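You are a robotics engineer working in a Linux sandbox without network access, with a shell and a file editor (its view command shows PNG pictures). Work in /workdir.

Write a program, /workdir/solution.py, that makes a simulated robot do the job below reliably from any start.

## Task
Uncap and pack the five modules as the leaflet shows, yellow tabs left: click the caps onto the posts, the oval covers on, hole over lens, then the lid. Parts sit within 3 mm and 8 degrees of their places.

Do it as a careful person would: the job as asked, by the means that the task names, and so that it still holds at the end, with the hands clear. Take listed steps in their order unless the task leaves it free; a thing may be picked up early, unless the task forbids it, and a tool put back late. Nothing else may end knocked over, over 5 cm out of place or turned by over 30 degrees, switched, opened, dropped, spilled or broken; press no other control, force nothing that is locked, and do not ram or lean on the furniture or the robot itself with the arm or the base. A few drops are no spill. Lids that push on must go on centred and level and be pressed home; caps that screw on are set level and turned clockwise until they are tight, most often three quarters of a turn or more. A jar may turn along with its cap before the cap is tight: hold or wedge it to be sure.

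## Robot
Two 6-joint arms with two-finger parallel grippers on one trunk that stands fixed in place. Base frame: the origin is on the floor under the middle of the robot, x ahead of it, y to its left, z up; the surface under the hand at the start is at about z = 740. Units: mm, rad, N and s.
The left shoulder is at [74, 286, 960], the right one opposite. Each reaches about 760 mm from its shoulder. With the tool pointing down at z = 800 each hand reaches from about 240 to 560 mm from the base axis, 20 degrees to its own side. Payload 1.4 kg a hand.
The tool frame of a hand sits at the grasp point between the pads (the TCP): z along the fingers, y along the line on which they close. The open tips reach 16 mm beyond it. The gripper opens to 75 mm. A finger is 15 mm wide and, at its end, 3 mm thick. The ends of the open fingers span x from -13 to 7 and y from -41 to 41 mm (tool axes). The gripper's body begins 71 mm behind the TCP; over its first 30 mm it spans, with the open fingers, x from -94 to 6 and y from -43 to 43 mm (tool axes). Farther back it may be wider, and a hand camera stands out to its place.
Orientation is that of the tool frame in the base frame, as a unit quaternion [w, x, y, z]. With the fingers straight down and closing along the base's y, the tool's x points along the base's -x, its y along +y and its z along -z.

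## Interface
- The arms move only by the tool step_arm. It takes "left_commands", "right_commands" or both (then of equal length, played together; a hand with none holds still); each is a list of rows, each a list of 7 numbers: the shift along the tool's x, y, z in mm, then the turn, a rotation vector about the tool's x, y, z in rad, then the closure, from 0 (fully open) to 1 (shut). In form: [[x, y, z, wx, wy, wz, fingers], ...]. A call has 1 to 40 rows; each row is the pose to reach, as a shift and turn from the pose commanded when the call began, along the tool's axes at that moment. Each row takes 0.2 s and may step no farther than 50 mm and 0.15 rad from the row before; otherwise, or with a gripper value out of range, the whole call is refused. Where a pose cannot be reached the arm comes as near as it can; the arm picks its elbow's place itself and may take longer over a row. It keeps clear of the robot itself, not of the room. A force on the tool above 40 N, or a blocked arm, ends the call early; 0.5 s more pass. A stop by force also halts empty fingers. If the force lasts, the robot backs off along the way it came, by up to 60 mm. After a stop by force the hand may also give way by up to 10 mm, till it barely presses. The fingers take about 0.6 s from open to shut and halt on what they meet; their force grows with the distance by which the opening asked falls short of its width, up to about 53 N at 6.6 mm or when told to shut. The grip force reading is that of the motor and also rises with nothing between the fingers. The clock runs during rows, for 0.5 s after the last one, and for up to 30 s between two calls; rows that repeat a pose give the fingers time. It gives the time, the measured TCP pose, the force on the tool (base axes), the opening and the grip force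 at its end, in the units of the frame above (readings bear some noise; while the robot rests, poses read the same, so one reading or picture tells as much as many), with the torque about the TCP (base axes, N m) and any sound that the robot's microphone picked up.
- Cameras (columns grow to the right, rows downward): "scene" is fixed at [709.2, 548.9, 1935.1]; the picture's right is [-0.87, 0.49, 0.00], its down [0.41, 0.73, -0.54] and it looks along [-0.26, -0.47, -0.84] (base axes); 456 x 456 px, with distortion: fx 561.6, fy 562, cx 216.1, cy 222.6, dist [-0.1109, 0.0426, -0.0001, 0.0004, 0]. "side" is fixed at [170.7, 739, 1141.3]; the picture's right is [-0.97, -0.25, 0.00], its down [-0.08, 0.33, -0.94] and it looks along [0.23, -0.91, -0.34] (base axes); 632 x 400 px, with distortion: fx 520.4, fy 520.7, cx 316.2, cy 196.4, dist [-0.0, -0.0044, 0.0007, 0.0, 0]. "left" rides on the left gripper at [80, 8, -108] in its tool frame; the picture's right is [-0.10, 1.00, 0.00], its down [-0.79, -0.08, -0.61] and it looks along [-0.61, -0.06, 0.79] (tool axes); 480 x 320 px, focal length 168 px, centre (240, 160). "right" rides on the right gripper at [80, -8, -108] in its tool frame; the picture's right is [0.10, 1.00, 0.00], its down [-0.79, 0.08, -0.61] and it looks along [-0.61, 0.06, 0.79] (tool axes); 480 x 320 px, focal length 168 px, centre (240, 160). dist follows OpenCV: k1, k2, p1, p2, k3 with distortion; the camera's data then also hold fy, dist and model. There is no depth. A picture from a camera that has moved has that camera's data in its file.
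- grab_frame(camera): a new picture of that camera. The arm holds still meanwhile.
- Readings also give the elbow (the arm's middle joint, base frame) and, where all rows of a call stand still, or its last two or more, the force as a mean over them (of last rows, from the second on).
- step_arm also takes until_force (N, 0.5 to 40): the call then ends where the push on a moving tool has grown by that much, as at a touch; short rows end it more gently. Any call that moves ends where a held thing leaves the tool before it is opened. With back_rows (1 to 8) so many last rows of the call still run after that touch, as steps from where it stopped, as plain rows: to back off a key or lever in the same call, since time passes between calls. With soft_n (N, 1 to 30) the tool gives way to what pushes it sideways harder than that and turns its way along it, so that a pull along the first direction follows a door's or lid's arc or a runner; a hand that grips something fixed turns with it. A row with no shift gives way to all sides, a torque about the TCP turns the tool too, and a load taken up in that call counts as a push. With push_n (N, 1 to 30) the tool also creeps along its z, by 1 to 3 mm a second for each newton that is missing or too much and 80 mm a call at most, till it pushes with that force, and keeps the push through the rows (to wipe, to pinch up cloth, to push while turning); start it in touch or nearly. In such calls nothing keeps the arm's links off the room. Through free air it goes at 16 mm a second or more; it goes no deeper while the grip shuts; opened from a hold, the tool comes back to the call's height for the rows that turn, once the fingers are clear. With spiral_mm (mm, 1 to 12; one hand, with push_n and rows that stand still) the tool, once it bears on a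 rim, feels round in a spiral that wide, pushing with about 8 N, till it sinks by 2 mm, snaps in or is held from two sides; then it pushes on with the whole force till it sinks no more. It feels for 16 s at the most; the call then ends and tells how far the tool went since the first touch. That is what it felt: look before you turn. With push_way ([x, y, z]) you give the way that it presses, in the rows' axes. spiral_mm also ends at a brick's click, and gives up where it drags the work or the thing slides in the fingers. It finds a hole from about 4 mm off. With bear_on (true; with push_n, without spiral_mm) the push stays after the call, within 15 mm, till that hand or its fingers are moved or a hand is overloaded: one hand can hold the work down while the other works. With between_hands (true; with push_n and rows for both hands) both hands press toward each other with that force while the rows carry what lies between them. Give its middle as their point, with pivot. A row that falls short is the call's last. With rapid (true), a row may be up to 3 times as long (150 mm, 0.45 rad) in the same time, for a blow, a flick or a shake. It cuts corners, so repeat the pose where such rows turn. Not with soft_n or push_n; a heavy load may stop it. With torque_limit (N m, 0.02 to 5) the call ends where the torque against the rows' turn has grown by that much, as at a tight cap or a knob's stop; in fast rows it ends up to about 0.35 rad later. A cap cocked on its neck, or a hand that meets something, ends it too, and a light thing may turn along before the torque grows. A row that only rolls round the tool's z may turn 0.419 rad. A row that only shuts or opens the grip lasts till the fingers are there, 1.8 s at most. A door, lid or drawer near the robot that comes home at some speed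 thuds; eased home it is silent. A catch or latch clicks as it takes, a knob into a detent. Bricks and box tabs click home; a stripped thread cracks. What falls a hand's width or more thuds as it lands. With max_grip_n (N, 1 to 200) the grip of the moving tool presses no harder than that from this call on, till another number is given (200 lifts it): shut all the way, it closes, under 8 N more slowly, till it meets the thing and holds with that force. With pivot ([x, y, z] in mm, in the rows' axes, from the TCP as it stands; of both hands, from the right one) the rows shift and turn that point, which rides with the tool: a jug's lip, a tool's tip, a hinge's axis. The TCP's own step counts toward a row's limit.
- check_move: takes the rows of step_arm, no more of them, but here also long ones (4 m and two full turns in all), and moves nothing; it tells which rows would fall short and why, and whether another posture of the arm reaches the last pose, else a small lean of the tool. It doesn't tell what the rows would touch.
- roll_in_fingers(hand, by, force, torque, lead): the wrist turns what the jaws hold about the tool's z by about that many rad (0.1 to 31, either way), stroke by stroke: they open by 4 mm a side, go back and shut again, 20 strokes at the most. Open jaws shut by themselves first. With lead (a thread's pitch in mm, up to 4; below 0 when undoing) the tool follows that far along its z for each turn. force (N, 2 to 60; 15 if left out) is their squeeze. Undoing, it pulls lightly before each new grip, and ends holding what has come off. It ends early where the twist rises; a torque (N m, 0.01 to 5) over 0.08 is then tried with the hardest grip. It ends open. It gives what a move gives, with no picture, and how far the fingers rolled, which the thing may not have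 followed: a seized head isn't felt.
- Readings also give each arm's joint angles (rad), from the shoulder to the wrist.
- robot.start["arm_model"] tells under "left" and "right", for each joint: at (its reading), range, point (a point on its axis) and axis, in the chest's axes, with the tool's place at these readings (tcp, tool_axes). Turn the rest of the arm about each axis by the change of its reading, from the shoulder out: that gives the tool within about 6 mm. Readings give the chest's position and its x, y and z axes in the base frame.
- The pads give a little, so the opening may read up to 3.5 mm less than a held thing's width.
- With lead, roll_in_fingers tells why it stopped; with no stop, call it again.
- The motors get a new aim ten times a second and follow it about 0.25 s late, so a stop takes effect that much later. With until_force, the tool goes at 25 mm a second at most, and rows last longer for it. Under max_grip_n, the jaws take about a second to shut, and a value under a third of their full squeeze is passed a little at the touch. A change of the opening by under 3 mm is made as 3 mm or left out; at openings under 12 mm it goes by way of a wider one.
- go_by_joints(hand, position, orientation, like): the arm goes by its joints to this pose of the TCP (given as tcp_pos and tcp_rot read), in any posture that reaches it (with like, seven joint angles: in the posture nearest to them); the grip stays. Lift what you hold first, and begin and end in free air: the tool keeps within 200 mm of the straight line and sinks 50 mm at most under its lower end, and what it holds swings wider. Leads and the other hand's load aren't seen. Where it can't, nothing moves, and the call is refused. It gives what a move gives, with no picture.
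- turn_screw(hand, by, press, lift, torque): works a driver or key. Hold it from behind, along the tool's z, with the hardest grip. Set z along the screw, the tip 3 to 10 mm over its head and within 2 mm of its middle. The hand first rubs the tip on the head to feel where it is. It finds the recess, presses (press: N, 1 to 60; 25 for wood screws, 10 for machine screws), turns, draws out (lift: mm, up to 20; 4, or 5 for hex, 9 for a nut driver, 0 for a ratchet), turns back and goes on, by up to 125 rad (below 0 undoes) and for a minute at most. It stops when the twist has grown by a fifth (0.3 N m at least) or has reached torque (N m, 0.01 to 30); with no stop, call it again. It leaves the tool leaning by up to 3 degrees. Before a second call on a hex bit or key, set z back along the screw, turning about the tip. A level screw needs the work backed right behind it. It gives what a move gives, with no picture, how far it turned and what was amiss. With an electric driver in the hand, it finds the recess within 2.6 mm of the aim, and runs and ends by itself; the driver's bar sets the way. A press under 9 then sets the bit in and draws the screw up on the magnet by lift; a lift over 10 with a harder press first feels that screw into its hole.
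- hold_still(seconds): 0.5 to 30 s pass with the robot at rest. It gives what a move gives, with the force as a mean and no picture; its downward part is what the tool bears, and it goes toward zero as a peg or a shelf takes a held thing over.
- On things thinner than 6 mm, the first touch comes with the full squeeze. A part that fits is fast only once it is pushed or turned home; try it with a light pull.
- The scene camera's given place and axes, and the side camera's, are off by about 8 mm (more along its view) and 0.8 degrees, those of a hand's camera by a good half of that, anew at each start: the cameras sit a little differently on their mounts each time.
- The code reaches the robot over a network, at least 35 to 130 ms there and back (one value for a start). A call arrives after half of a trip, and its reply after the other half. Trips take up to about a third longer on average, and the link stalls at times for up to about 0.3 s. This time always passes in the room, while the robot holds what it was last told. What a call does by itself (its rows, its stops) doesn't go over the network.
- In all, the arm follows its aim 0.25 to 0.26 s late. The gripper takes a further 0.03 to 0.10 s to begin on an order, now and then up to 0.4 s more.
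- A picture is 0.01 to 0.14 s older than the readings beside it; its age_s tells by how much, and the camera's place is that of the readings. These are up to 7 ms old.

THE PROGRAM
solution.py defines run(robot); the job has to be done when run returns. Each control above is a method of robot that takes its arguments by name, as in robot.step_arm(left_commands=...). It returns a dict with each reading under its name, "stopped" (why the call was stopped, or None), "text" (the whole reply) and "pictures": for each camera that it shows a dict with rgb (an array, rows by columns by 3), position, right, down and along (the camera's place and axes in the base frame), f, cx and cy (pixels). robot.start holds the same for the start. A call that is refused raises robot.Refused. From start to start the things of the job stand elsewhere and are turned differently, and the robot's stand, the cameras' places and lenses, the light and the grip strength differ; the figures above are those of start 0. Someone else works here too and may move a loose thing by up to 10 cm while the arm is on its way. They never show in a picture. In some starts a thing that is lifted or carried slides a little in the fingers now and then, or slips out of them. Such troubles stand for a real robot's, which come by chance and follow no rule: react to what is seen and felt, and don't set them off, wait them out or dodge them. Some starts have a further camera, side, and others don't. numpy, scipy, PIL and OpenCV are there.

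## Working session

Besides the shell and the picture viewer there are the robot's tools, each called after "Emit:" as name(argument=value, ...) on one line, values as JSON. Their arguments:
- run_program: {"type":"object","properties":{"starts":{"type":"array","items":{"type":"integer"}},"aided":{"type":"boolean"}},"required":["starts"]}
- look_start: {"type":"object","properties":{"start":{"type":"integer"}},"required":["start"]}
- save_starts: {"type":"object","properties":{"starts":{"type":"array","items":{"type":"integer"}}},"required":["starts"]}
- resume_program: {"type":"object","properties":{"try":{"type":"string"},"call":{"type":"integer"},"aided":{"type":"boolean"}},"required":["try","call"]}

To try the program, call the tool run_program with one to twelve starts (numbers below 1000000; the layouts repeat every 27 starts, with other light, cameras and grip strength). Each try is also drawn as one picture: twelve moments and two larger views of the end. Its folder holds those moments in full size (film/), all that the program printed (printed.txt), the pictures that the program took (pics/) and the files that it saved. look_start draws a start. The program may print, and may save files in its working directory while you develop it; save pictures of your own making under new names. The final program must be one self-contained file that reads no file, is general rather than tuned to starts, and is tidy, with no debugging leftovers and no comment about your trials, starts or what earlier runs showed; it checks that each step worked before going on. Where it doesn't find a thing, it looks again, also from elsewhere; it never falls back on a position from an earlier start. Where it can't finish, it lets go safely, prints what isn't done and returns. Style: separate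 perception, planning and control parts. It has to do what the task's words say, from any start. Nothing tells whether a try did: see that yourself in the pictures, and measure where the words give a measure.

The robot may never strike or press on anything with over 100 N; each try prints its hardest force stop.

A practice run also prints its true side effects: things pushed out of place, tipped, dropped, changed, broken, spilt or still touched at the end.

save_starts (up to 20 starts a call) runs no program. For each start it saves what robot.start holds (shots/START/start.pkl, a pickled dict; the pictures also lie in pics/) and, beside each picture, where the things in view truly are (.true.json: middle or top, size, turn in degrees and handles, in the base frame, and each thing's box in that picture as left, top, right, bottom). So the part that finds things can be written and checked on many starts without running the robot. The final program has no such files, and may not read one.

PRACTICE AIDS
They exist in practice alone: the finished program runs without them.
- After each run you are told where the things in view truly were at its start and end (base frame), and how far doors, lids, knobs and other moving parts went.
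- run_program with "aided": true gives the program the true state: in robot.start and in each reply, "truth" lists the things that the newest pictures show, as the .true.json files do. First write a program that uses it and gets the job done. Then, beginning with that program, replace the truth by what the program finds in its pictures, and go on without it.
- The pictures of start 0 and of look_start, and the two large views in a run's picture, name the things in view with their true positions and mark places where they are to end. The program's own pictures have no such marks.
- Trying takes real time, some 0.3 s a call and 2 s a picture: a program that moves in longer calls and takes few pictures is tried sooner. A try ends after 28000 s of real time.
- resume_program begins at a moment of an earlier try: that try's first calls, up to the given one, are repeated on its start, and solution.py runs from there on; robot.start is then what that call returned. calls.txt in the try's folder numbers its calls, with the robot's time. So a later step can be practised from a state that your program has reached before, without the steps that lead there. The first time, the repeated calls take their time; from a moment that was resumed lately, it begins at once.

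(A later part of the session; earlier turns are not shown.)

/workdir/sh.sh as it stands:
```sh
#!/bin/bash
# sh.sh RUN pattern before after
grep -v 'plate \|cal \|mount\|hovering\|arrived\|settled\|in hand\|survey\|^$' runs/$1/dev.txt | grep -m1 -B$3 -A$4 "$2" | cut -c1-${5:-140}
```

```bash
cd /workdir && for r in runs/055_*; do echo $r; grep "DIP cover\|DOWN cover" $r/dev.txt | sed 's/  */ /g' | cut -c1-135; done | head -120
```

```text
runs/055_start564
 DIP cover [0. 0.] calls 21 [ 0.2 -0.9 -2.8 -10.2 -0.7 -0.2] -0.6 true [ 1 0 10] yaw -94 -94 tilt 11 2 mod [342 -19 762]
 DIP cover [0. 0.] calls 40 [ 0.6 -1.2 -4. -9.8 -0.9 -0.2] -1.9 true [ 0 0 10] yaw -93 -96 tilt 11 1 mod [343 -19 761]
 DOWN cover [ 2.1 0.6 -2.2 1.3 -0.8 0.9] -1.9 1
 DIP cover [0. 0.] calls 16 [ 0.1 -0.2 -3.1 -10.3 -0.8 0.1] -0.8 true [ 1 0 10] yaw -99 -101 tilt 11 2 mod [342 -86 762]
 DIP cover [0. 0.] calls 29 [-1.7 1.6 -1.3 -9.7 -0.5 -0.5] 0.8 true [ 3 0 13] yaw -100 -100 tilt 10 1 mod [343 -87 761]
 DIP cover [ 1.6 -1.6] calls 10 [ 1.2 -0.9 -4. -11.1 -2. -0.5] -1.6 true [ 0 -1 9] yaw -100 -104 tilt 12 2 mod [342 -88 762]
 DOWN cover [ 1.5 -0.4 -1.5 1.5 -0.4 0.9] -1.1 1
 DIP cover [0. 0.] calls 21 [ 1. -1.2 -5.7 -9.6 -1. -0.3] -3.6 true [1 1 9] yaw -89 -89 tilt 10 1 mod [343 12 761]
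 DOWN cover [ 1.8 0.2 -1.9 0.9 -0.8 0. ] -1.7 1
 DIP cover [0. 0.] calls 38 [ 0.4 0.7 1.1 -8.8 0.3 -0.1] 3.0 true [-2 -2 16] yaw -92 -90 tilt 9 2 mod [344 48 761]
 DIP cover [0. 0.] calls 45 [ -0. -0.5 1.3 -10.3 0.6 -0.7] 3.5 true [-3 -2 16] yaw -93 -90 tilt 10 1 mod [343 48 761]
 DIP cover [ 1.6 -1.6] calls 5 [ 0.7 1.2 0.5 -9.4 0.2 0. ] 2.6 true [ 0 -2 16] yaw -92 -90 tilt 9 2 mod [343 48 761]
 DIP cover [-1.6 -1.6] calls 38 [ 1. 1. 0.5 -9.1 -0. 0.4] 2.4 true [ 1 0 16] yaw -88 -89 tilt 9 2 mod [343 48 761]
 DIP cover [0. 1.6] calls 39 [ 1.2 -0.6 0.7 -10.3 0.6 0.2] 3.0 true [ 0 -1 16] yaw -88 -88 tilt 10 2 mod [343 48 761]
 DIP cover [1.6 1.6] calls 8 [ -1. -0.2 -2.7 -10. 0.7 0.2] -0.6 true [ 0 0 11] yaw -88 -87 tilt 10 2 mod [343 48 762]
 DIP cover [-1.6 1.6] calls 12 [ -1.6 -2.1 -5.2 -10.2 1.1 0.2] -3.0 true [1 0 9] yaw -84 -86 tilt 10 2 mod [343 50 762]
 DOWN cover [ 0.5 -0.7 -1.2 0.7 -0.3 0. ] -1.1 1
 DIP cover [0. 0.] calls 12 [ 0.7 -1.6 -2.7 -9.7 -0.9 -0.1] -0.6 true [ 1 -1 11] yaw -95 -95 tilt 11 0 mod [344 -53 761]
 DIP cover [0. 0.] calls 11 [ 1.7 -1. -2.3 -10.3 -0.6 -0.2] -0.1 true [ 1 0 12] yaw -95 -97 tilt 12 1 mod [343 -54 761]
 DIP cover [ 1.6 -1.6] calls 21 [ 0.9 -1.4 -3.6 -11.5 -1.1 -0.3] -1.1 true [ 1 0 10] yaw -95 -99 tilt 13 2 mod [342 -55 762]
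 DIP cover [-1.6 -1.6] calls 9 [-1.1 0.1 1.2 -9.7 -0.2 -0.2] 3.3 true [ 2 1 16] yaw -99 -101 tilt 11 1 mod [344 -52 761]
 DIP cover [0. 1.6] calls 29 [ 2.1 -2.1 -4.2 -10.8 -1.2 -0.7] -1.8 true [ 1 0 11] yaw -99 -99 tilt 12 0 mod [343 -54 761]
 DOWN cover [ 1.2 -0.4 -1.6 1. -0.3 0.9] -1.4 1
runs/055_start565
 DIP cover [0. 0.] calls 28 [ 0.4 -1.1 -4. -8.9 -0.5 -0.2] -2.1 true [ 0 0 10] yaw -91 -91 tilt 11 0 mod [ 393 -120 761]
 DOWN cover [ 0.3 -0.3 -0.6 0.2 -0.1 0.1] -0.6 1
 DIP cover [0. 0.] calls 8 [ 0.4 -0.5 -4.9 -8.7 -0.6 0.3] -3.0 true [1 0 8] yaw -91 -92 tilt 10 1 mod [393 -85 762]
 DOWN cover [-0.1 -0.4 -0.3 0.5 0.4 0. ] -0.2 1
 DIP cover [0. 0.] calls 8 [ 0.7 -0.5 -4.7 -8.8 -0.6 0.2] -2.7 true [ 0 -1 9] yaw -104 -104 tilt 11 2 mod [ 393 -186 761]
 DOWN cover [-0.1 -0.6 -0.5 0.2 0.4 0.5] -0.5 1
 DIP cover [0. 0.] calls 28 [-0.8 0.8 0.1 -9.7 -0.9 0.2] 2.2 true [ 0 1 17] yaw -91 -90 tilt 12 1 mod [393 -54 761]
 DIP cover [0. 0.] calls 5 [-0. 0.2 -0.7 -9.3 -0.6 0.1] 1.3 true [ 0 0 16] yaw -91 -90 tilt 12 1 mod [393 -54 761]
 DIP cover [ 1.6 -1.6] calls 22 [ 0.5 -0.4 -0.5 -9.7 -0.8 0.1] 1.6 true [-2 -1 16] yaw -91 -91 tilt 12 1 mod [393 -54 761]
 DIP cover [-1.6 -1.6] calls 5 [ 0.2 0.5 -0.4 -9.8 -0.3 -0.1] 1.8 true [-1 1 17] yaw -94 -91 tilt 12 1 mod [393 -54 761]
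 DIP cover [0. 1.6] calls 18 [ 0.2 0.1 -0.5 -9.1 -0.4 0. ] 1.5 true [ 0 0 16] yaw -94 -92 tilt 11 1 mod [393 -54 761]
 DIP cover [1.6 1.6] calls 12 [ 0.5 0.2 -0.5 -9.5 -1.1 -0.1] 1.6 true [ 1 -1 16] yaw -94 -92 tilt 12 1 mod [393 -54 761]
 DIP cover [-1.6 1.6] calls 9 [ 0.2 -1.2 -6. -9.8 -0.7 0.2] -3.9 true [1 0 9] yaw -92 -93 tilt 12 3 mod [393 -53 762]
 DOWN cover [ 0. 1.4 -2.7 0.5 -0. -0.3] -2.6 1
runs/055_start566
 DIP cover [0. 0.] calls 5 [-0.5 0.4 0.4 -9.9 -0.3 -0. ] 2.5 true [ 0 0 16] yaw -92 -91 tilt 9 2 mod [443 -3 761]
 DIP cover [0. 0.] calls 7 [-0. -0.6 -3.5 -9.6 -0.5 -0.3] -1.4 true [ 1 0 11] yaw -92 -92 tilt 9 3 mod [442 -4 762]
 DOWN cover [-0.1 -2.7 -2.4 0.6 0.1 0.6] -2.2 1
 DIP cover [0. 0.] calls 18 [ 0.3 0.4 0.1 -10. -0. 0.2] 2.3 true [ 1 -1 16] yaw -93 -91 tilt 9 2 mod [443 99 761]
 DIP cover [0. 0.] calls 20 [ 0.6 1. 0.3 -9.7 0.3 0.1] 2.4 true [ 1 -1 16] yaw -93 -90 tilt 9 2 mod [444 99 761]
 DIP cover [ 1.6 -1.6] calls 5 [ 1.4 1.9 0.5 -10.4 0.8 -0.3] 2.8 true [ 1 -3 16] yaw -93 -90 tilt 10 3 mod [444 99 761]
 DIP cover [-1.6 -1.6] calls 18 [ 0.1 -0.2 0.7 -9.8 0.1 0. ] 2.8 true [ 0 0 16] yaw -93 -89 tilt 9 2 mod [443 99 761]
 DIP cover [0. 1.6] calls 22 [ 0.8 0.6 0.1 -9.3 0.2 -0.3] 2.1 true [ 2 -2 15] yaw -93 -89 tilt 9 2 mod [443 99 761]
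 DIP cover [1.6 1.6] calls 12 [ -1. -1.4 -4.2 -10.4 0.7 -0.3] -1.9 true [ 0 0 10] yaw -93 -91 tilt 10 1 mod [443 99 762]
 DOWN cover [-0.9 -2.3 -2.2 0.3 0.2 0.1] -2.1 1
 DIP cover [0. 0.] calls 5 [ 1.5 -1.6 -5.6 -10. -0.8 -0.3] -3.4 true [0 0 8] yaw -90 -90 tilt 9 3 mod [444 30 762]
 DOWN cover [ 0.5 -3.1 -1.9 0.5 0.2 0.5] -1.8 1
 DIP cover [0. 0.] calls 16 [-0.1 1.1 -1.8 -8.8 -0. -0.3] 0.1 true [ 2 0 13] yaw -91 -90 tilt 9 1 mod [444 -37 761]
 DIP cover [0. 0.] calls 24 [ 0.7 -1.5 1. -8.6 -0.5 -0.8] 2.9 true [ 0 -1 16] yaw -91 -90 tilt 8 2 mod [444 -37 761]
 DIP cover [ 1.6 -1.6] calls 45 [ 1.1 -2.1 1.7 -8.4 -1.1 -1.3] 3.6 true [-1 -2 16] yaw -91 -92 tilt 9 1 mod [443 -38 761]
 DIP cover [-1.6 -1.6] calls 25 [ 0.3 -0.5 1.2 -8.6 0.1 -0.1] 3.1 true [ 1 -1 16] yaw -92 -92 tilt 8 2 mod [443 -38 761]
 DIP cover [0. 1.6] calls 31 [ 0.7 -4.2 -0.7 -10.3 -0.8 0. ] 1.5 true [ 1 0 13] yaw -92 -101 tilt 10 2 mod [442 -40 761]
 DIP cover [1.6 1.6] calls 7 [-1.4 1.5 -0.9 -9.4 -0.1 -0.2] 1.2 true [ 6 0 13] yaw -92 -101 tilt 9 0 mod [443 -39 761]
 DIP cover [-1.6 1.6] calls 31 [ 0.3 -0.3 -1.5 -9.2 -0.3 -0.1] 0.5 true [ 2 0 13] yaw -98 -100 tilt 9 1 mod [443 -38 761]
 DIP cover [ 0. -3.2] calls 48 [ 0.2 -0.8 -5.3 -10.5 -1.5 -0.4] -3.0 true [0 0 9] yaw -98 -100 tilt 10 0 mod [443 -39 761]
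 DOWN cover [-0. -2. -0.7 0.7 0.1 0.1] -0.5 1
 DIP cover [0. 0.] calls 35 [-0.5 -1.6 -0.2 -9.6 0.4 -0.3] 1.9 true [-1 0 16] yaw -91 -89 tilt 9 2 mod [443 64 761]
 DIP cover [0. 0.] calls 33 [ 0.2 -0. -0.7 -9.3 0.2 -0. ] 1.4 true [-1 0 16] yaw -91 -89 tilt 9 2 mod [443 64 761]
 DIP cover [ 1.6 -1.6] calls 17 [ 1.3 1.1 0.1 -9.7 0.6 -0.3] 2.2 true [ 0 -2 16] yaw -91 -88 tilt 9 2 mod [443 64 761]
 DIP cover [-1.6 -1.6] calls 23 [ 0.2 0.2 0. -9.8 0.5 -0.1] 2.2 true [ 0 0 16] yaw -88 -88 tilt 9 2 mod [443 64 761]
 DIP cover [0. 1.6] calls 19 [ -0.7 -1. -5.2 -10.2 0.8 -0.3] -2.9 true [ 1 0 10] yaw -88 -87 tilt 10 2 mod [442 65 762]
 DOWN cover [-0.5 -1.6 -2.8 0.2 -0.1 -0.1] -2.8 1
runs/055_start567
 DIP cover [0. 0.] calls 17 [ 1.2 -1.6 -4.6 -10.3 -0.5 -0.1] -2.4 true [ 1 0 10] yaw -93 -96 tilt 12 2 mod [ 392 -155 762]
 DOWN cover [-0.2 2.2 -1.3 1. 0.1 0.2] -1.1 1
 DIP cover [0. 0.] calls 11 [ 0.3 -1.6 -4.8 -9.9 -0.4 -0.1] -2.6 true [1 0 9] yaw -93 -92 tilt 10 4 mod [ 394 -187 762]
 DOWN cover [ 0. 1.8 -1. 1.3 0.3 0.3] -0.7 1
 DIP cover [0. 0.] calls 31 [ 0.2 -0.9 -0.4 -7.5 -0.4 -0.5] 1.3 true [-1 0 16] yaw -94 -92 tilt 8 2 mod [ 393 -120 761]
 DIP cover [0. 0.] calls 10 [ 0.3 -0.6 -6.1 -10.1 -0.5 -0.3] -3.9 true [1 0 9] yaw -94 -95 tilt 11 0 mod [ 392 -120 761]
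 DOWN cover [-1.2 2.3 -1.5 1.1 0.4 0.2] -1.2 1
 DIP cover [0. 0.] calls 39 [ 0.4 -0.7 -5.1 -9.6 -0.1 -0.4] -3.0 true [0 0 9] yaw -93 -93 tilt 10 1 mod [393 -87 761]
 DOWN cover [-1.7 2.2 -1.3 1.2 0.2 0. ] -1.0 1
 DIP cover [0. 0.] calls 19 [ 0.7 -1. -6.1 -9.6 -0.6 0. ] -4.0 true [0 0 9] yaw -90 -92 tilt 9 1 mod [393 -53 761]
 DOWN cover [-1. 0.5 -0.7 1. 0.5 -0.4] -0.5 1
runs/055_start568
 DIP cover [0. 0.] calls 11 [ 0.4 -0.5 -5.6 -9.8 -0.2 0.2] -3.4 true [0 0 9] yaw -91 -92 tilt 11 1 mod [ 393 -154 761]
 DOWN cover [-0.2 -0. -1.3 0.4 0.1 -0. ] -1.2 1
 DIP cover [0. 0.] calls 8 [ 0.3 -0.3 -4.2 -10. -0.8 -0. ] -2.1 true [1 0 9] yaw -91 -92 tilt 11 2 mod [ 393 -188 761]
 DOWN cover [-0.3 -0.8 -0.3 0.5 0.2 -0. ] -0.2 1
 DIP cover [0. 0.] calls 12 [ 0.5 -0.2 -5.8 -9.7 -0.7 0.3] -3.7 true [0 0 9] yaw -91 -91 tilt 11 1 mod [ 393 -122 761]
 DOWN cover [ 0.8 0.1 -1.3 0.7 -0. -0. ] -1.1 1
 DIP cover [0. 0.] calls 14 [ 0.9 -0.9 -4. -9.5 -0.7 -0.4] -1.9 true [1 0 9] yaw -89 -89 tilt 10 2 mod [392 -55 762]
 DOWN cover [ 0.4 -0.9 -0.8 0. -0. -0.3] -0.8 1
 DIP cover [0. 0.] calls 9 [ 1.1 -1.5 0.5 -10.1 -0.5 -0.4] 2.7 true [ 0 -1 16] yaw -93 -93 tilt 11 2 mod [394 -88 761]
 DIP cover [0. 0.] calls 34 [ 0.5 -1.2 -4.9 -11.2 -1.1 -1. ] -2.5 true [0 0 9] yaw -93 -96 tilt 12 2 mod [393 -89 762]
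 DOWN cover [-0.2 0.3 -1.6 0.6 0.2 0.2] -1.5 1
runs/055_start569
 DIP cover [0. 0.] calls 28 [ 0.2 -0.7 0. -9. -0.4 -0. ] 2.0 true [ 0 0 16] yaw -90 -90 tilt 10 2 mod [393 -55 761]
 DIP cover [0. 0.] calls 21 [ 1.3 -1.2 -4.1 -9.5 -1. -0.3] -2.0 true [ 0 0 10] yaw -90 -93 tilt 10 4 mod [392 -56 762]
 DOWN cover [ 0.5 0.5 -2. 1. -0. 0.2] -1.7 1
 DIP cover [0. 0.] calls 11 [-3.6 2.3 2.2 -8.9 0.2 -0.1] 4.2 true [ 2 0 13] yaw -115 -92 tilt 9 27 mod [393 -89 765]
 DIP cover [0. 0.] calls 3 [-2. 1.3 2.9 -9.4 -0.3 -0.1] 4.9 true [ 2 0 12] yaw -115 -95 tilt 9 29 mod [391 -90 766]
 DIP cover [ 1.6 -1.6] calls 26 [-2.8 3. 1.9 -9.1 0.1 -0.4] 3.8 true [ 3 0 11] yaw -115 -95 tilt 9 33 mod [390 -90 766]
 DIP cover [-1.6 -1.6] calls 48 [-6.4 3.8 4.7 -6.3 1.2 0.3] 6.1 true [-3 2 14] yaw -147 -96 tilt 7 43 mod [389 -84 766]
 DIP cover [0. 1.6] calls 56 [-7.1 2.2 5.2 -8.4 1.9 -0.1] 7.1 true [-2 0 14] yaw -148 -98 tilt 10 44 mod [387 -84 766]
 DIP cover [1.6 1.6] calls 54 [-7.5 1.7 4.6 -8.7 1.9 -0.2] 6.5 true [-3 0 14] yaw -148 -96 tilt 10 42 mod [388 -84 766]
 DIP cover [0. 0.] calls 5 [ 0.2 -0.4 -5.8 -9.6 -0.6 0.3] -3.7 true [0 0 9] yaw -92 -93 tilt 10 1 mod [393 -86 761]
 DOWN cover [-0.4 -0.1 -0.9 0.9 0.3 0.1] -0.7 1
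 DIP cover [0. 0.] calls 12 [ 1.1 -0.3 -4.8 -9.1 -0.7 -0.2] -2.9 true [ 1 0 10] yaw -90 -92 tilt 9 2 mod [392 -20 762]
 DOWN cover [ 0.1 0.1 -1.7 1. 0.3 -0.2] -1.5 1
 DIP cover [0. 0.] calls 15 [ 0.5 0.7 0.8 -9.1 0.2 0.1] 2.8 true [ 1 -2 16] yaw -92 -89 tilt 9 1 mod [393 48 761]
 DIP cover [0. 0.] calls 12 [ -0.4 -0.8 -3.6 -10.2 1. 0.4] -1.4 true [ 1 1 10] yaw -92 -90 tilt 10 2 mod [392 47 762]
 DOWN cover [ 0.3 -0.1 -0.7 0.9 -0.3 0.2] -0.5 1
 DIP cover [0. 0.] calls 16 [ 0.9 -1.6 -2.7 -10.1 -0.5 0.2] -0.5 true [ 0 0 10] yaw -87 -87 tilt 9 2 mod [393 12 762]
 DIP cover [0. 0.] calls 13 [ 0.8 -1.4 -4.6 -10.6 -0.8 0.1] -2.3 true [1 0 9] yaw -87 -87 tilt 9 3 mod [393 12 762]
 DOWN cover [-0.8 -0. -0.3 0.9 0.5 -0.1] -0.1 1
runs/055_start575
 DIP cover [0. 0.] calls 35 [-1.2 0.7 0.1 -9.4 0.2 -0.1] 2.2 true [-2 0 17] yaw -88 -87 tilt 12 2 mod [495 47 761]
 DIP cover [0. 0.] calls 13 [ -0.2 0.8 0.3 -10. 0.2 -0.5] 2.5 true [-1 0 17] yaw -88 -87 tilt 12 2 mod [495 47 761]
 DIP cover [ 1.6 -1.6] calls 33 [-0.5 1.3 0.3 -9.3 -0.2 -0.5] 2.3 true [-2 -1 17] yaw -88 -87 tilt 11 2 mod [495 47 761]
 DIP cover [-1.6 -1.6] calls 12 [ 0. 1.2 0.4 -8.8 -0. -0.4] 2.3 true [-2 0 17] yaw -87 -87 tilt 11 3 mod [496 47 761]
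 DIP cover [0. 1.6] calls 24 [-0.4 0.1 0.4 -9.9 -0.3 -0.5] 2.5 true [-1 0 17] yaw -87 -87 tilt 12 1 mod [496 47 761]
 DIP cover [1.6 1.6] calls 14 [ -0.6 0.5 0.3 -10.6 -0.6 -0.6] 2.6 true [ 0 0 17] yaw -87 -87 tilt 12 1 mod [496 47 761]
 DIP cover [-1.6 1.6] calls 8 [-0.8 1.7 0.4 -8.5 -0.4 -0.3] 2.3 true [ 0 1 16] yaw -86 -87 tilt 10 6 mod [497 47 762]
 DIP cover [ 0. -3.2] calls 10 [ 0. 0.6 0.2 -9.4 -1.2 -0.4] 2.3 true [-3 0 17] yaw -85 -87 tilt 11 2 mod [496 47 761]
```

```bash
cd /workdir && ./sh.sh 055_start569 "yaw -115 -92" 22 1 150; grep "inspect.* module\|DOWN module\|DIP module" runs/055_start569/dev.txt | head -18 | cut -c1-130
```

```text
    push 14 [2.9 1.5 9.2] [393.2  -54.39 781.49] 16.8
   # 939 step_arm None ['heard: snap']
    push 19 [ 3.4  2.  15. ] [393.01 -54.74 779.88] 16.8
    941 held cover [395.2 -53.9 761. ] yaw -90 err [ 2.1  1.1 -0.8] yaw -0.1 front 2.85
    DOWN cover [ 0.5  0.5 -2.   1.  -0.   0.2] -1.7 1
checkpoint 943 cpu 290
checkpoint 943 cpu 290
  plan cover right cost 0.6 final True lean 8 askew 0 open 29.1 [394.5  -87.06 762.99]
    946 recognise cover [ 492.1 -328.9  749. ] yaw 3 err [-1.9  0.1  1.1] yaw -0.9 front 1.39
    948 sight cover [ 492.8 -329.3  750. ] yaw 3 err [-1.2 -0.3  2.2] yaw -0.5 front 2.12
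    950 sight cover [ 492.5 -329.4  749.6] yaw 3 err [-1.5 -0.4  1.8] yaw -0.6 front 2.87
    closed 16.8 expected 17.1
    954 held cover [ 490.  -329.3  769.7] yaw 3 err [-1.9 -0.4  0.9] yaw 0.3 front 2.87
  deliver cover 0 cost 0.5 True
    957 held cover [ 430.8 -121.   757.6] yaw -90 err [-1.1  0.   1.8] yaw -0.8 front 2.87
    foot [ 0.79  0.08 -1.01] tips 3.3 [ 2.3  0.4 10.9]
    962 inspect True 751.0 module [394.3 -86.  751. ] yaw -115 err [ 1.3  3.  -5. ] yaw -22.2 front 1.00
    964 held cover [393.1 -86.3 788.6] yaw -115 err [0.9 0.4 0.7] yaw -0.1 front 2.87
    966 held cover [393.2 -88.2 777.1] yaw -115 err [-0.1  0.5  1.2] yaw -0.2 front 2.87
    972 held cover [393.1 -89.1 776.6] yaw -115 err [-0.2  0.5  0.6] yaw -0.4 front 2.87
checkpoint 972 cpu 293
    974 held cover [394.1 -88.3 773.4] yaw -115 err [-0.2  0.3  0.5] yaw -0.4 front 2.87
    DIP cover [0. 0.] calls 11 [-3.6  2.3  2.2 -8.9  0.2 -0.1] 4.2 true [ 2  0 13] yaw -115 -92 tilt 9 27 mod [393 -89 765]
    976 held cover [392.6 -89.3 776.8] yaw -115 err [0.4 0.4 1.8] yaw -0.4 front 2.87
    DIP module [0. 0.] calls 17 [ 0.5 -0.7 -1.9 -0.6 -0.5  0.2] -1.8 
    DOWN module [ 0.6 -3.8  7.5 -1.1 -0.3  0.1] 7.7 0
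    DIP module [0. 0.] calls 5 [-0.7 -2.6 -2.4 -0.7 -0.1 -0.1] -2.2 
    DOWN module [-0.4 -3.8  7.4 -0.9 -0.   0.1] 7.6 0
    DIP module [ 1.6 -1.6] calls 7 [ 1.  -1.6 -3.2 -1.4 -0.5 -0.6] -2.9 
    DOWN module [ 1.7 -0.5  5.5 -0.7 -0.4 -0. ] 5.6 0
    625 inspect True 751.0 module [396.  -86.4 751. ] yaw -103 err [ 3.   2.6 -5. ] yaw -10.2 front 1.00
    DIP module [0. 0.] calls 5 [ 1.9 -1.4 -5.3 -1.2 -1.   0. ] -5.0 
    DOWN module [ 0.8 -0.3 -0.   0.  -0.1  0. ] -0.0 0
    658 inspect True 751.0 module [393.7 -53.9 751. ] yaw -89 err [ 0.7  1.1 -0. ] yaw -0.2 front 1.00
    DIP module [0. 0.] calls 13 [-0.8 -1.1 -3.8 -0.5  0.7  0. ] -3.6 
    DOWN module [-0.2  0.1 -0.5  0.3 -0.2 -0.1] -0.5 0
    718 inspect True 751.0 module [393.9 -20.6 751. ] yaw -91 err [ 0.9 -0.6 -0. ] yaw -2.2 front 1.00
    DIP module [0. 0.] calls 5 [ 0.3  0.  -1.9 -0.3  0.2 -0.1] -1.9 
    DOWN module [ 0.7  0.7  0.5 -0.  -0.1 -0. ] 0.6 0
    766 inspect True 751.0 module [395.   11.6 751. ] yaw -86 err [ 1.  -0.4 -0. ] yaw 0.8 front 1.00
    DIP module [0. 0.] calls 12 [ 0.7 -0.7 -4.5 -0.8 -0.6  0.2] -4.4 
    DOWN module [ 0.6 -0.3 -0.3  0.   0.1  0.2] -0.2 0
```

```bash
cd /workdir && for k in module blister cap cover; do echo $k; grep -h "DOWN $k" runs/049_*/dev.txt runs/05[245]_*/dev.txt | awk '{print $(NF-1), $NF}' | python3 -c "
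import sys,numpy as np
v=np.array([l.split() for l in sys.stdin],float)
for c in (0,1):
    z=np.sort(v[(v[:,1]>0)==c,0]); print(c,len(z), z[:3], z[-14:])"; done; grep -h "inspect True.* module" runs/049_*/dev.txt runs/05[245]_*/dev.txt | sed 's/.*\] yaw \(.*\) err \[\(.*\)\] yaw \(.*\) front.*/\1 \2 \3/' | python3 -c "
import sys,numpy as np
v=np.array([l.split() for l in sys.stdin if len(l.split())==5],float)
print(len(v)); bad=v[(abs(v[:,0]+90)>11)|(abs(v[:,3])>1.5)]; print(bad)"
```

```text
module
0 147 [-0.5 -0.3 -0.2] [4.4 4.5 5.1 5.6 7.6 7.7 8.  8.3 8.4 8.5 8.5 8.5 8.9 9.2]
1 0 [] []
blister
0 28 [-1.5 -1.4 -1.4] [-0.9 -0.8 -0.8 -0.8 -0.7 -0.6 -0.6 -0.5 -0.4 -0.4 -0.4 -0.4 -0.4 -0.3]
1 0 [] []
cap
0 18 [-1.  -0.2  0. ] [0.6 1.1 1.2 1.3 1.4 1.5 1.9 2.  2.1 2.9 2.9 5.2 7.8 8. ]
1 119 [-1.3 -1.2 -1.2] [1.3 1.3 1.5 1.5 1.5 1.6 1.6 1.7 1.7 1.7 1.8 1.9 1.9 2.2]
cover
0 0 [] []
1 124 [-2.8 -2.6 -2.6] [-0.4 -0.4 -0.4 -0.3 -0.2 -0.2 -0.1 -0.1 -0.1 -0.   0.1  0.1  0.2  0.5]
318
[[-1.07e+02 -3.70e+00 -1.60e+00 -0.00e+00 -1.65e+01]
 [-1.09e+02 -3.00e+00  8.00e-01 -0.00e+00 -1.69e+01]
 [-1.05e+02 -3.80e+00  8.00e-01 -0.00e+00 -1.22e+01]
 [-1.08e+02 -3.50e+00  9.00e-01 -0.00e+00 -1.42e+01]
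 [-1.13e+02 -4.30e+00  1.10e+00 -0.00e+00 -1.92e+01]
 [-1.16e+02 -6.10e+00  1.20e+00 -0.00e+00 -2.22e+01]
 [-1.14e+02 -3.20e+00 -1.60e+00 -0.00e+00 -2.07e+01]
 [-7.50e+01  1.40e+00  1.00e-01 -0.00e+00  2.10e+00]
 [-7.30e+01  2.10e+00  5.00e-01 -0.00e+00  2.10e+00]
 [-6.70e+01  2.20e+00  7.00e-01 -0.00e+00  2.10e+00]
 [-5.80e+01  1.60e+00  3.00e-01 -0.00e+00  4.10e+00]
 [-9.90e+01  4.10e+00 -4.30e+00 -5.00e+00 -1.18e+01]
 [-1.03e+02  1.00e-01 -2.10e+00 -0.00e+00 -3.20e+00]
 [-1.03e+02  3.00e-01 -1.90e+00 -0.00e+00 -2.00e-01]
 [-1.04e+02  9.00e-01 -8.00e-01 -0.00e+00 -1.20e+00]
 [-1.03e+02  3.00e+00  2.60e+00 -5.00e+00 -1.02e+01]
 [-1.15e+02  1.30e+00  3.00e+00 -5.00e+00 -2.22e+01]
 [-1.48e+02 -6.40e+00  7.00e-01 -5.00e+00 -5.12e+01]
 [-1.13e+02  2.70e+00 -2.50e+00 -5.00e+00 -2.47e+01]]
```

```bash
cd /workdir && grep "DOWN module" runs/049_*/dev.txt runs/05[245]_*/dev.txt | awk '$(NF-1)>2.2 && $(NF-1)<7' | cut -c1-110; python3 - <<'EOF'
import glob,re
for r in sorted(glob.glob('runs/049_*')+glob.glob('runs/05[245]_*')):
    last=None
    for l in open(r+'/dev.txt'):
        if 'DOWN module' in l: last=l.split()[-2]
        elif last and 'inspect' in l:
            if float(last)>2.2: print(r,last,l.strip()[:110])
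            last=None
EOF
```

```text
runs/049_start547/dev.txt:    DOWN module [0.4 0.2 4.4 0.1 0.2 0.1] 4.4 0
runs/049_start547/dev.txt:    DOWN module [ 0.4 -0.3  2.7 -0.4 -0.   0.1] 2.8 0
runs/052_start555/dev.txt:    DOWN module [ 1.2 -0.6  2.6 -0.3 -0.2  0.1] 2.7 0
runs/052_start561/dev.txt:    DOWN module [ 1.   1.3  4.2  0.3 -0.3 -0.2] 4.2 0
runs/052_start562/dev.txt:    DOWN module [ 1.3 -2.   2.2 -0.2 -0.3  0.2] 2.3 0
runs/052_start562/dev.txt:    DOWN module [ 0.1  1.1  4.9  0.6 -0.3 -0. ] 5.1 0
runs/052_start563/dev.txt:    DOWN module [-0.  -1.3  2.4 -0.   0.1  0.3] 2.4 0
runs/052_start563/dev.txt:    DOWN module [-1.1 -1.   3.2 -0.6 -0.   0.1] 3.3 0
runs/054_start1089/dev.txt:    DOWN module [-0.9 -1.1  2.5 -0.3 -0.1  0.2] 2.5 0
runs/054_start1089/dev.txt:    DOWN module [-0.2 -0.4  3.3  0.   0.1 -0.4] 3.3 0
runs/054_start1097/dev.txt:    DOWN module [ 0.5  0.5  4.4 -0.2  0.3 -0.3] 4.5 0
runs/055_start564/dev.txt:    DOWN module [-0.3 -0.5  4.  -0.4  0.1  0.1] 4.1 0
runs/055_start569/dev.txt:    DOWN module [ 1.7 -0.5  5.5 -0.7 -0.4 -0. ] 5.6 0
runs/055_start575/dev.txt:    DOWN module [-0.6 -1.   2.3 -0.5  0.3 -0. ] 2.4 0
runs/049_start547 4.4 562 inspect True 751.0 module [ 345.6 -137.3  751. ] yaw -92 err [ 0.6  0.7 -0. ] yaw -2.2 front 1.00
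runs/049_start547 2.8 633 inspect True 751.0 module [346.5 -37.2 751. ] yaw -91 err [ 1.5 -0.2 -0. ] yaw -1.2 front 1.00
runs/052_start555 2.7 605 inspect True 751.0 module [394.1  28.2 751. ] yaw -89 err [ 0.1  0.2 -0. ] yaw 1.0 front 1.00
runs/052_start561 4.2 827 inspect True 751.0 module [397.8 -89.2 751. ] yaw -89 err [ 0.8 -2.2 -0. ] yaw 1.4 front 1.00
runs/052_start562 2.3 793 inspect True 751.0 module [443.6 -89.  751. ] yaw -90 err [ 0.6 -1.  -0. ] yaw -0.8 front 1.00
runs/052_start562 5.1 917 inspect True 751.0 module [445.  -22.2 751. ] yaw -93 err [ 0.  -2.2 -0. ] yaw -1.8 front 1.00
runs/052_start563 2.4 1311 inspect True 751.0 module [395.   -4.6 751. ] yaw -90 err [ 1.  -1.6 -0. ] yaw -0.8 front 1.00
runs/052_start563 3.3 1370 inspect True 751.0 module [394.8  63.4 751. ] yaw -90 err [ 0.8 -1.6 -0. ] yaw 1.2 front 1.00
runs/054_start1089 2.5 822 inspect True 751.0 module [394. 148. 751.] yaw -93 err [ 0. -0. -0.] yaw -2.1 front 1.00
runs/054_start1089 3.3 1328 inspect True 751.0 module [393.7  12.4 751. ] yaw -92 err [-0.3 -0.6 -0. ] yaw -1.1 front 1.00
runs/054_start1097 4.5 947 inspect True 751.0 module [344.2  61.  751. ] yaw -94 err [-0.8 -2.  -0. ] yaw -4.3 front 1.00
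runs/055_start564 4.1 650 inspect True 751.0 module [345.4  13.8 751. ] yaw -90 err [ 1.4 -1.2 -0. ] yaw 0.0 front 1.00
runs/055_start569 5.6 625 inspect True 751.0 module [396.  -86.4 751. ] yaw -103 err [ 3.   2.6 -5. ] yaw -10.2 front 1.00
runs/055_start575 2.4 940 inspect True 751.0 module [495.7  81.1 751. ] yaw -92 err [ 1.7  0.1 -0. ] yaw -2.7 front 1.00
```

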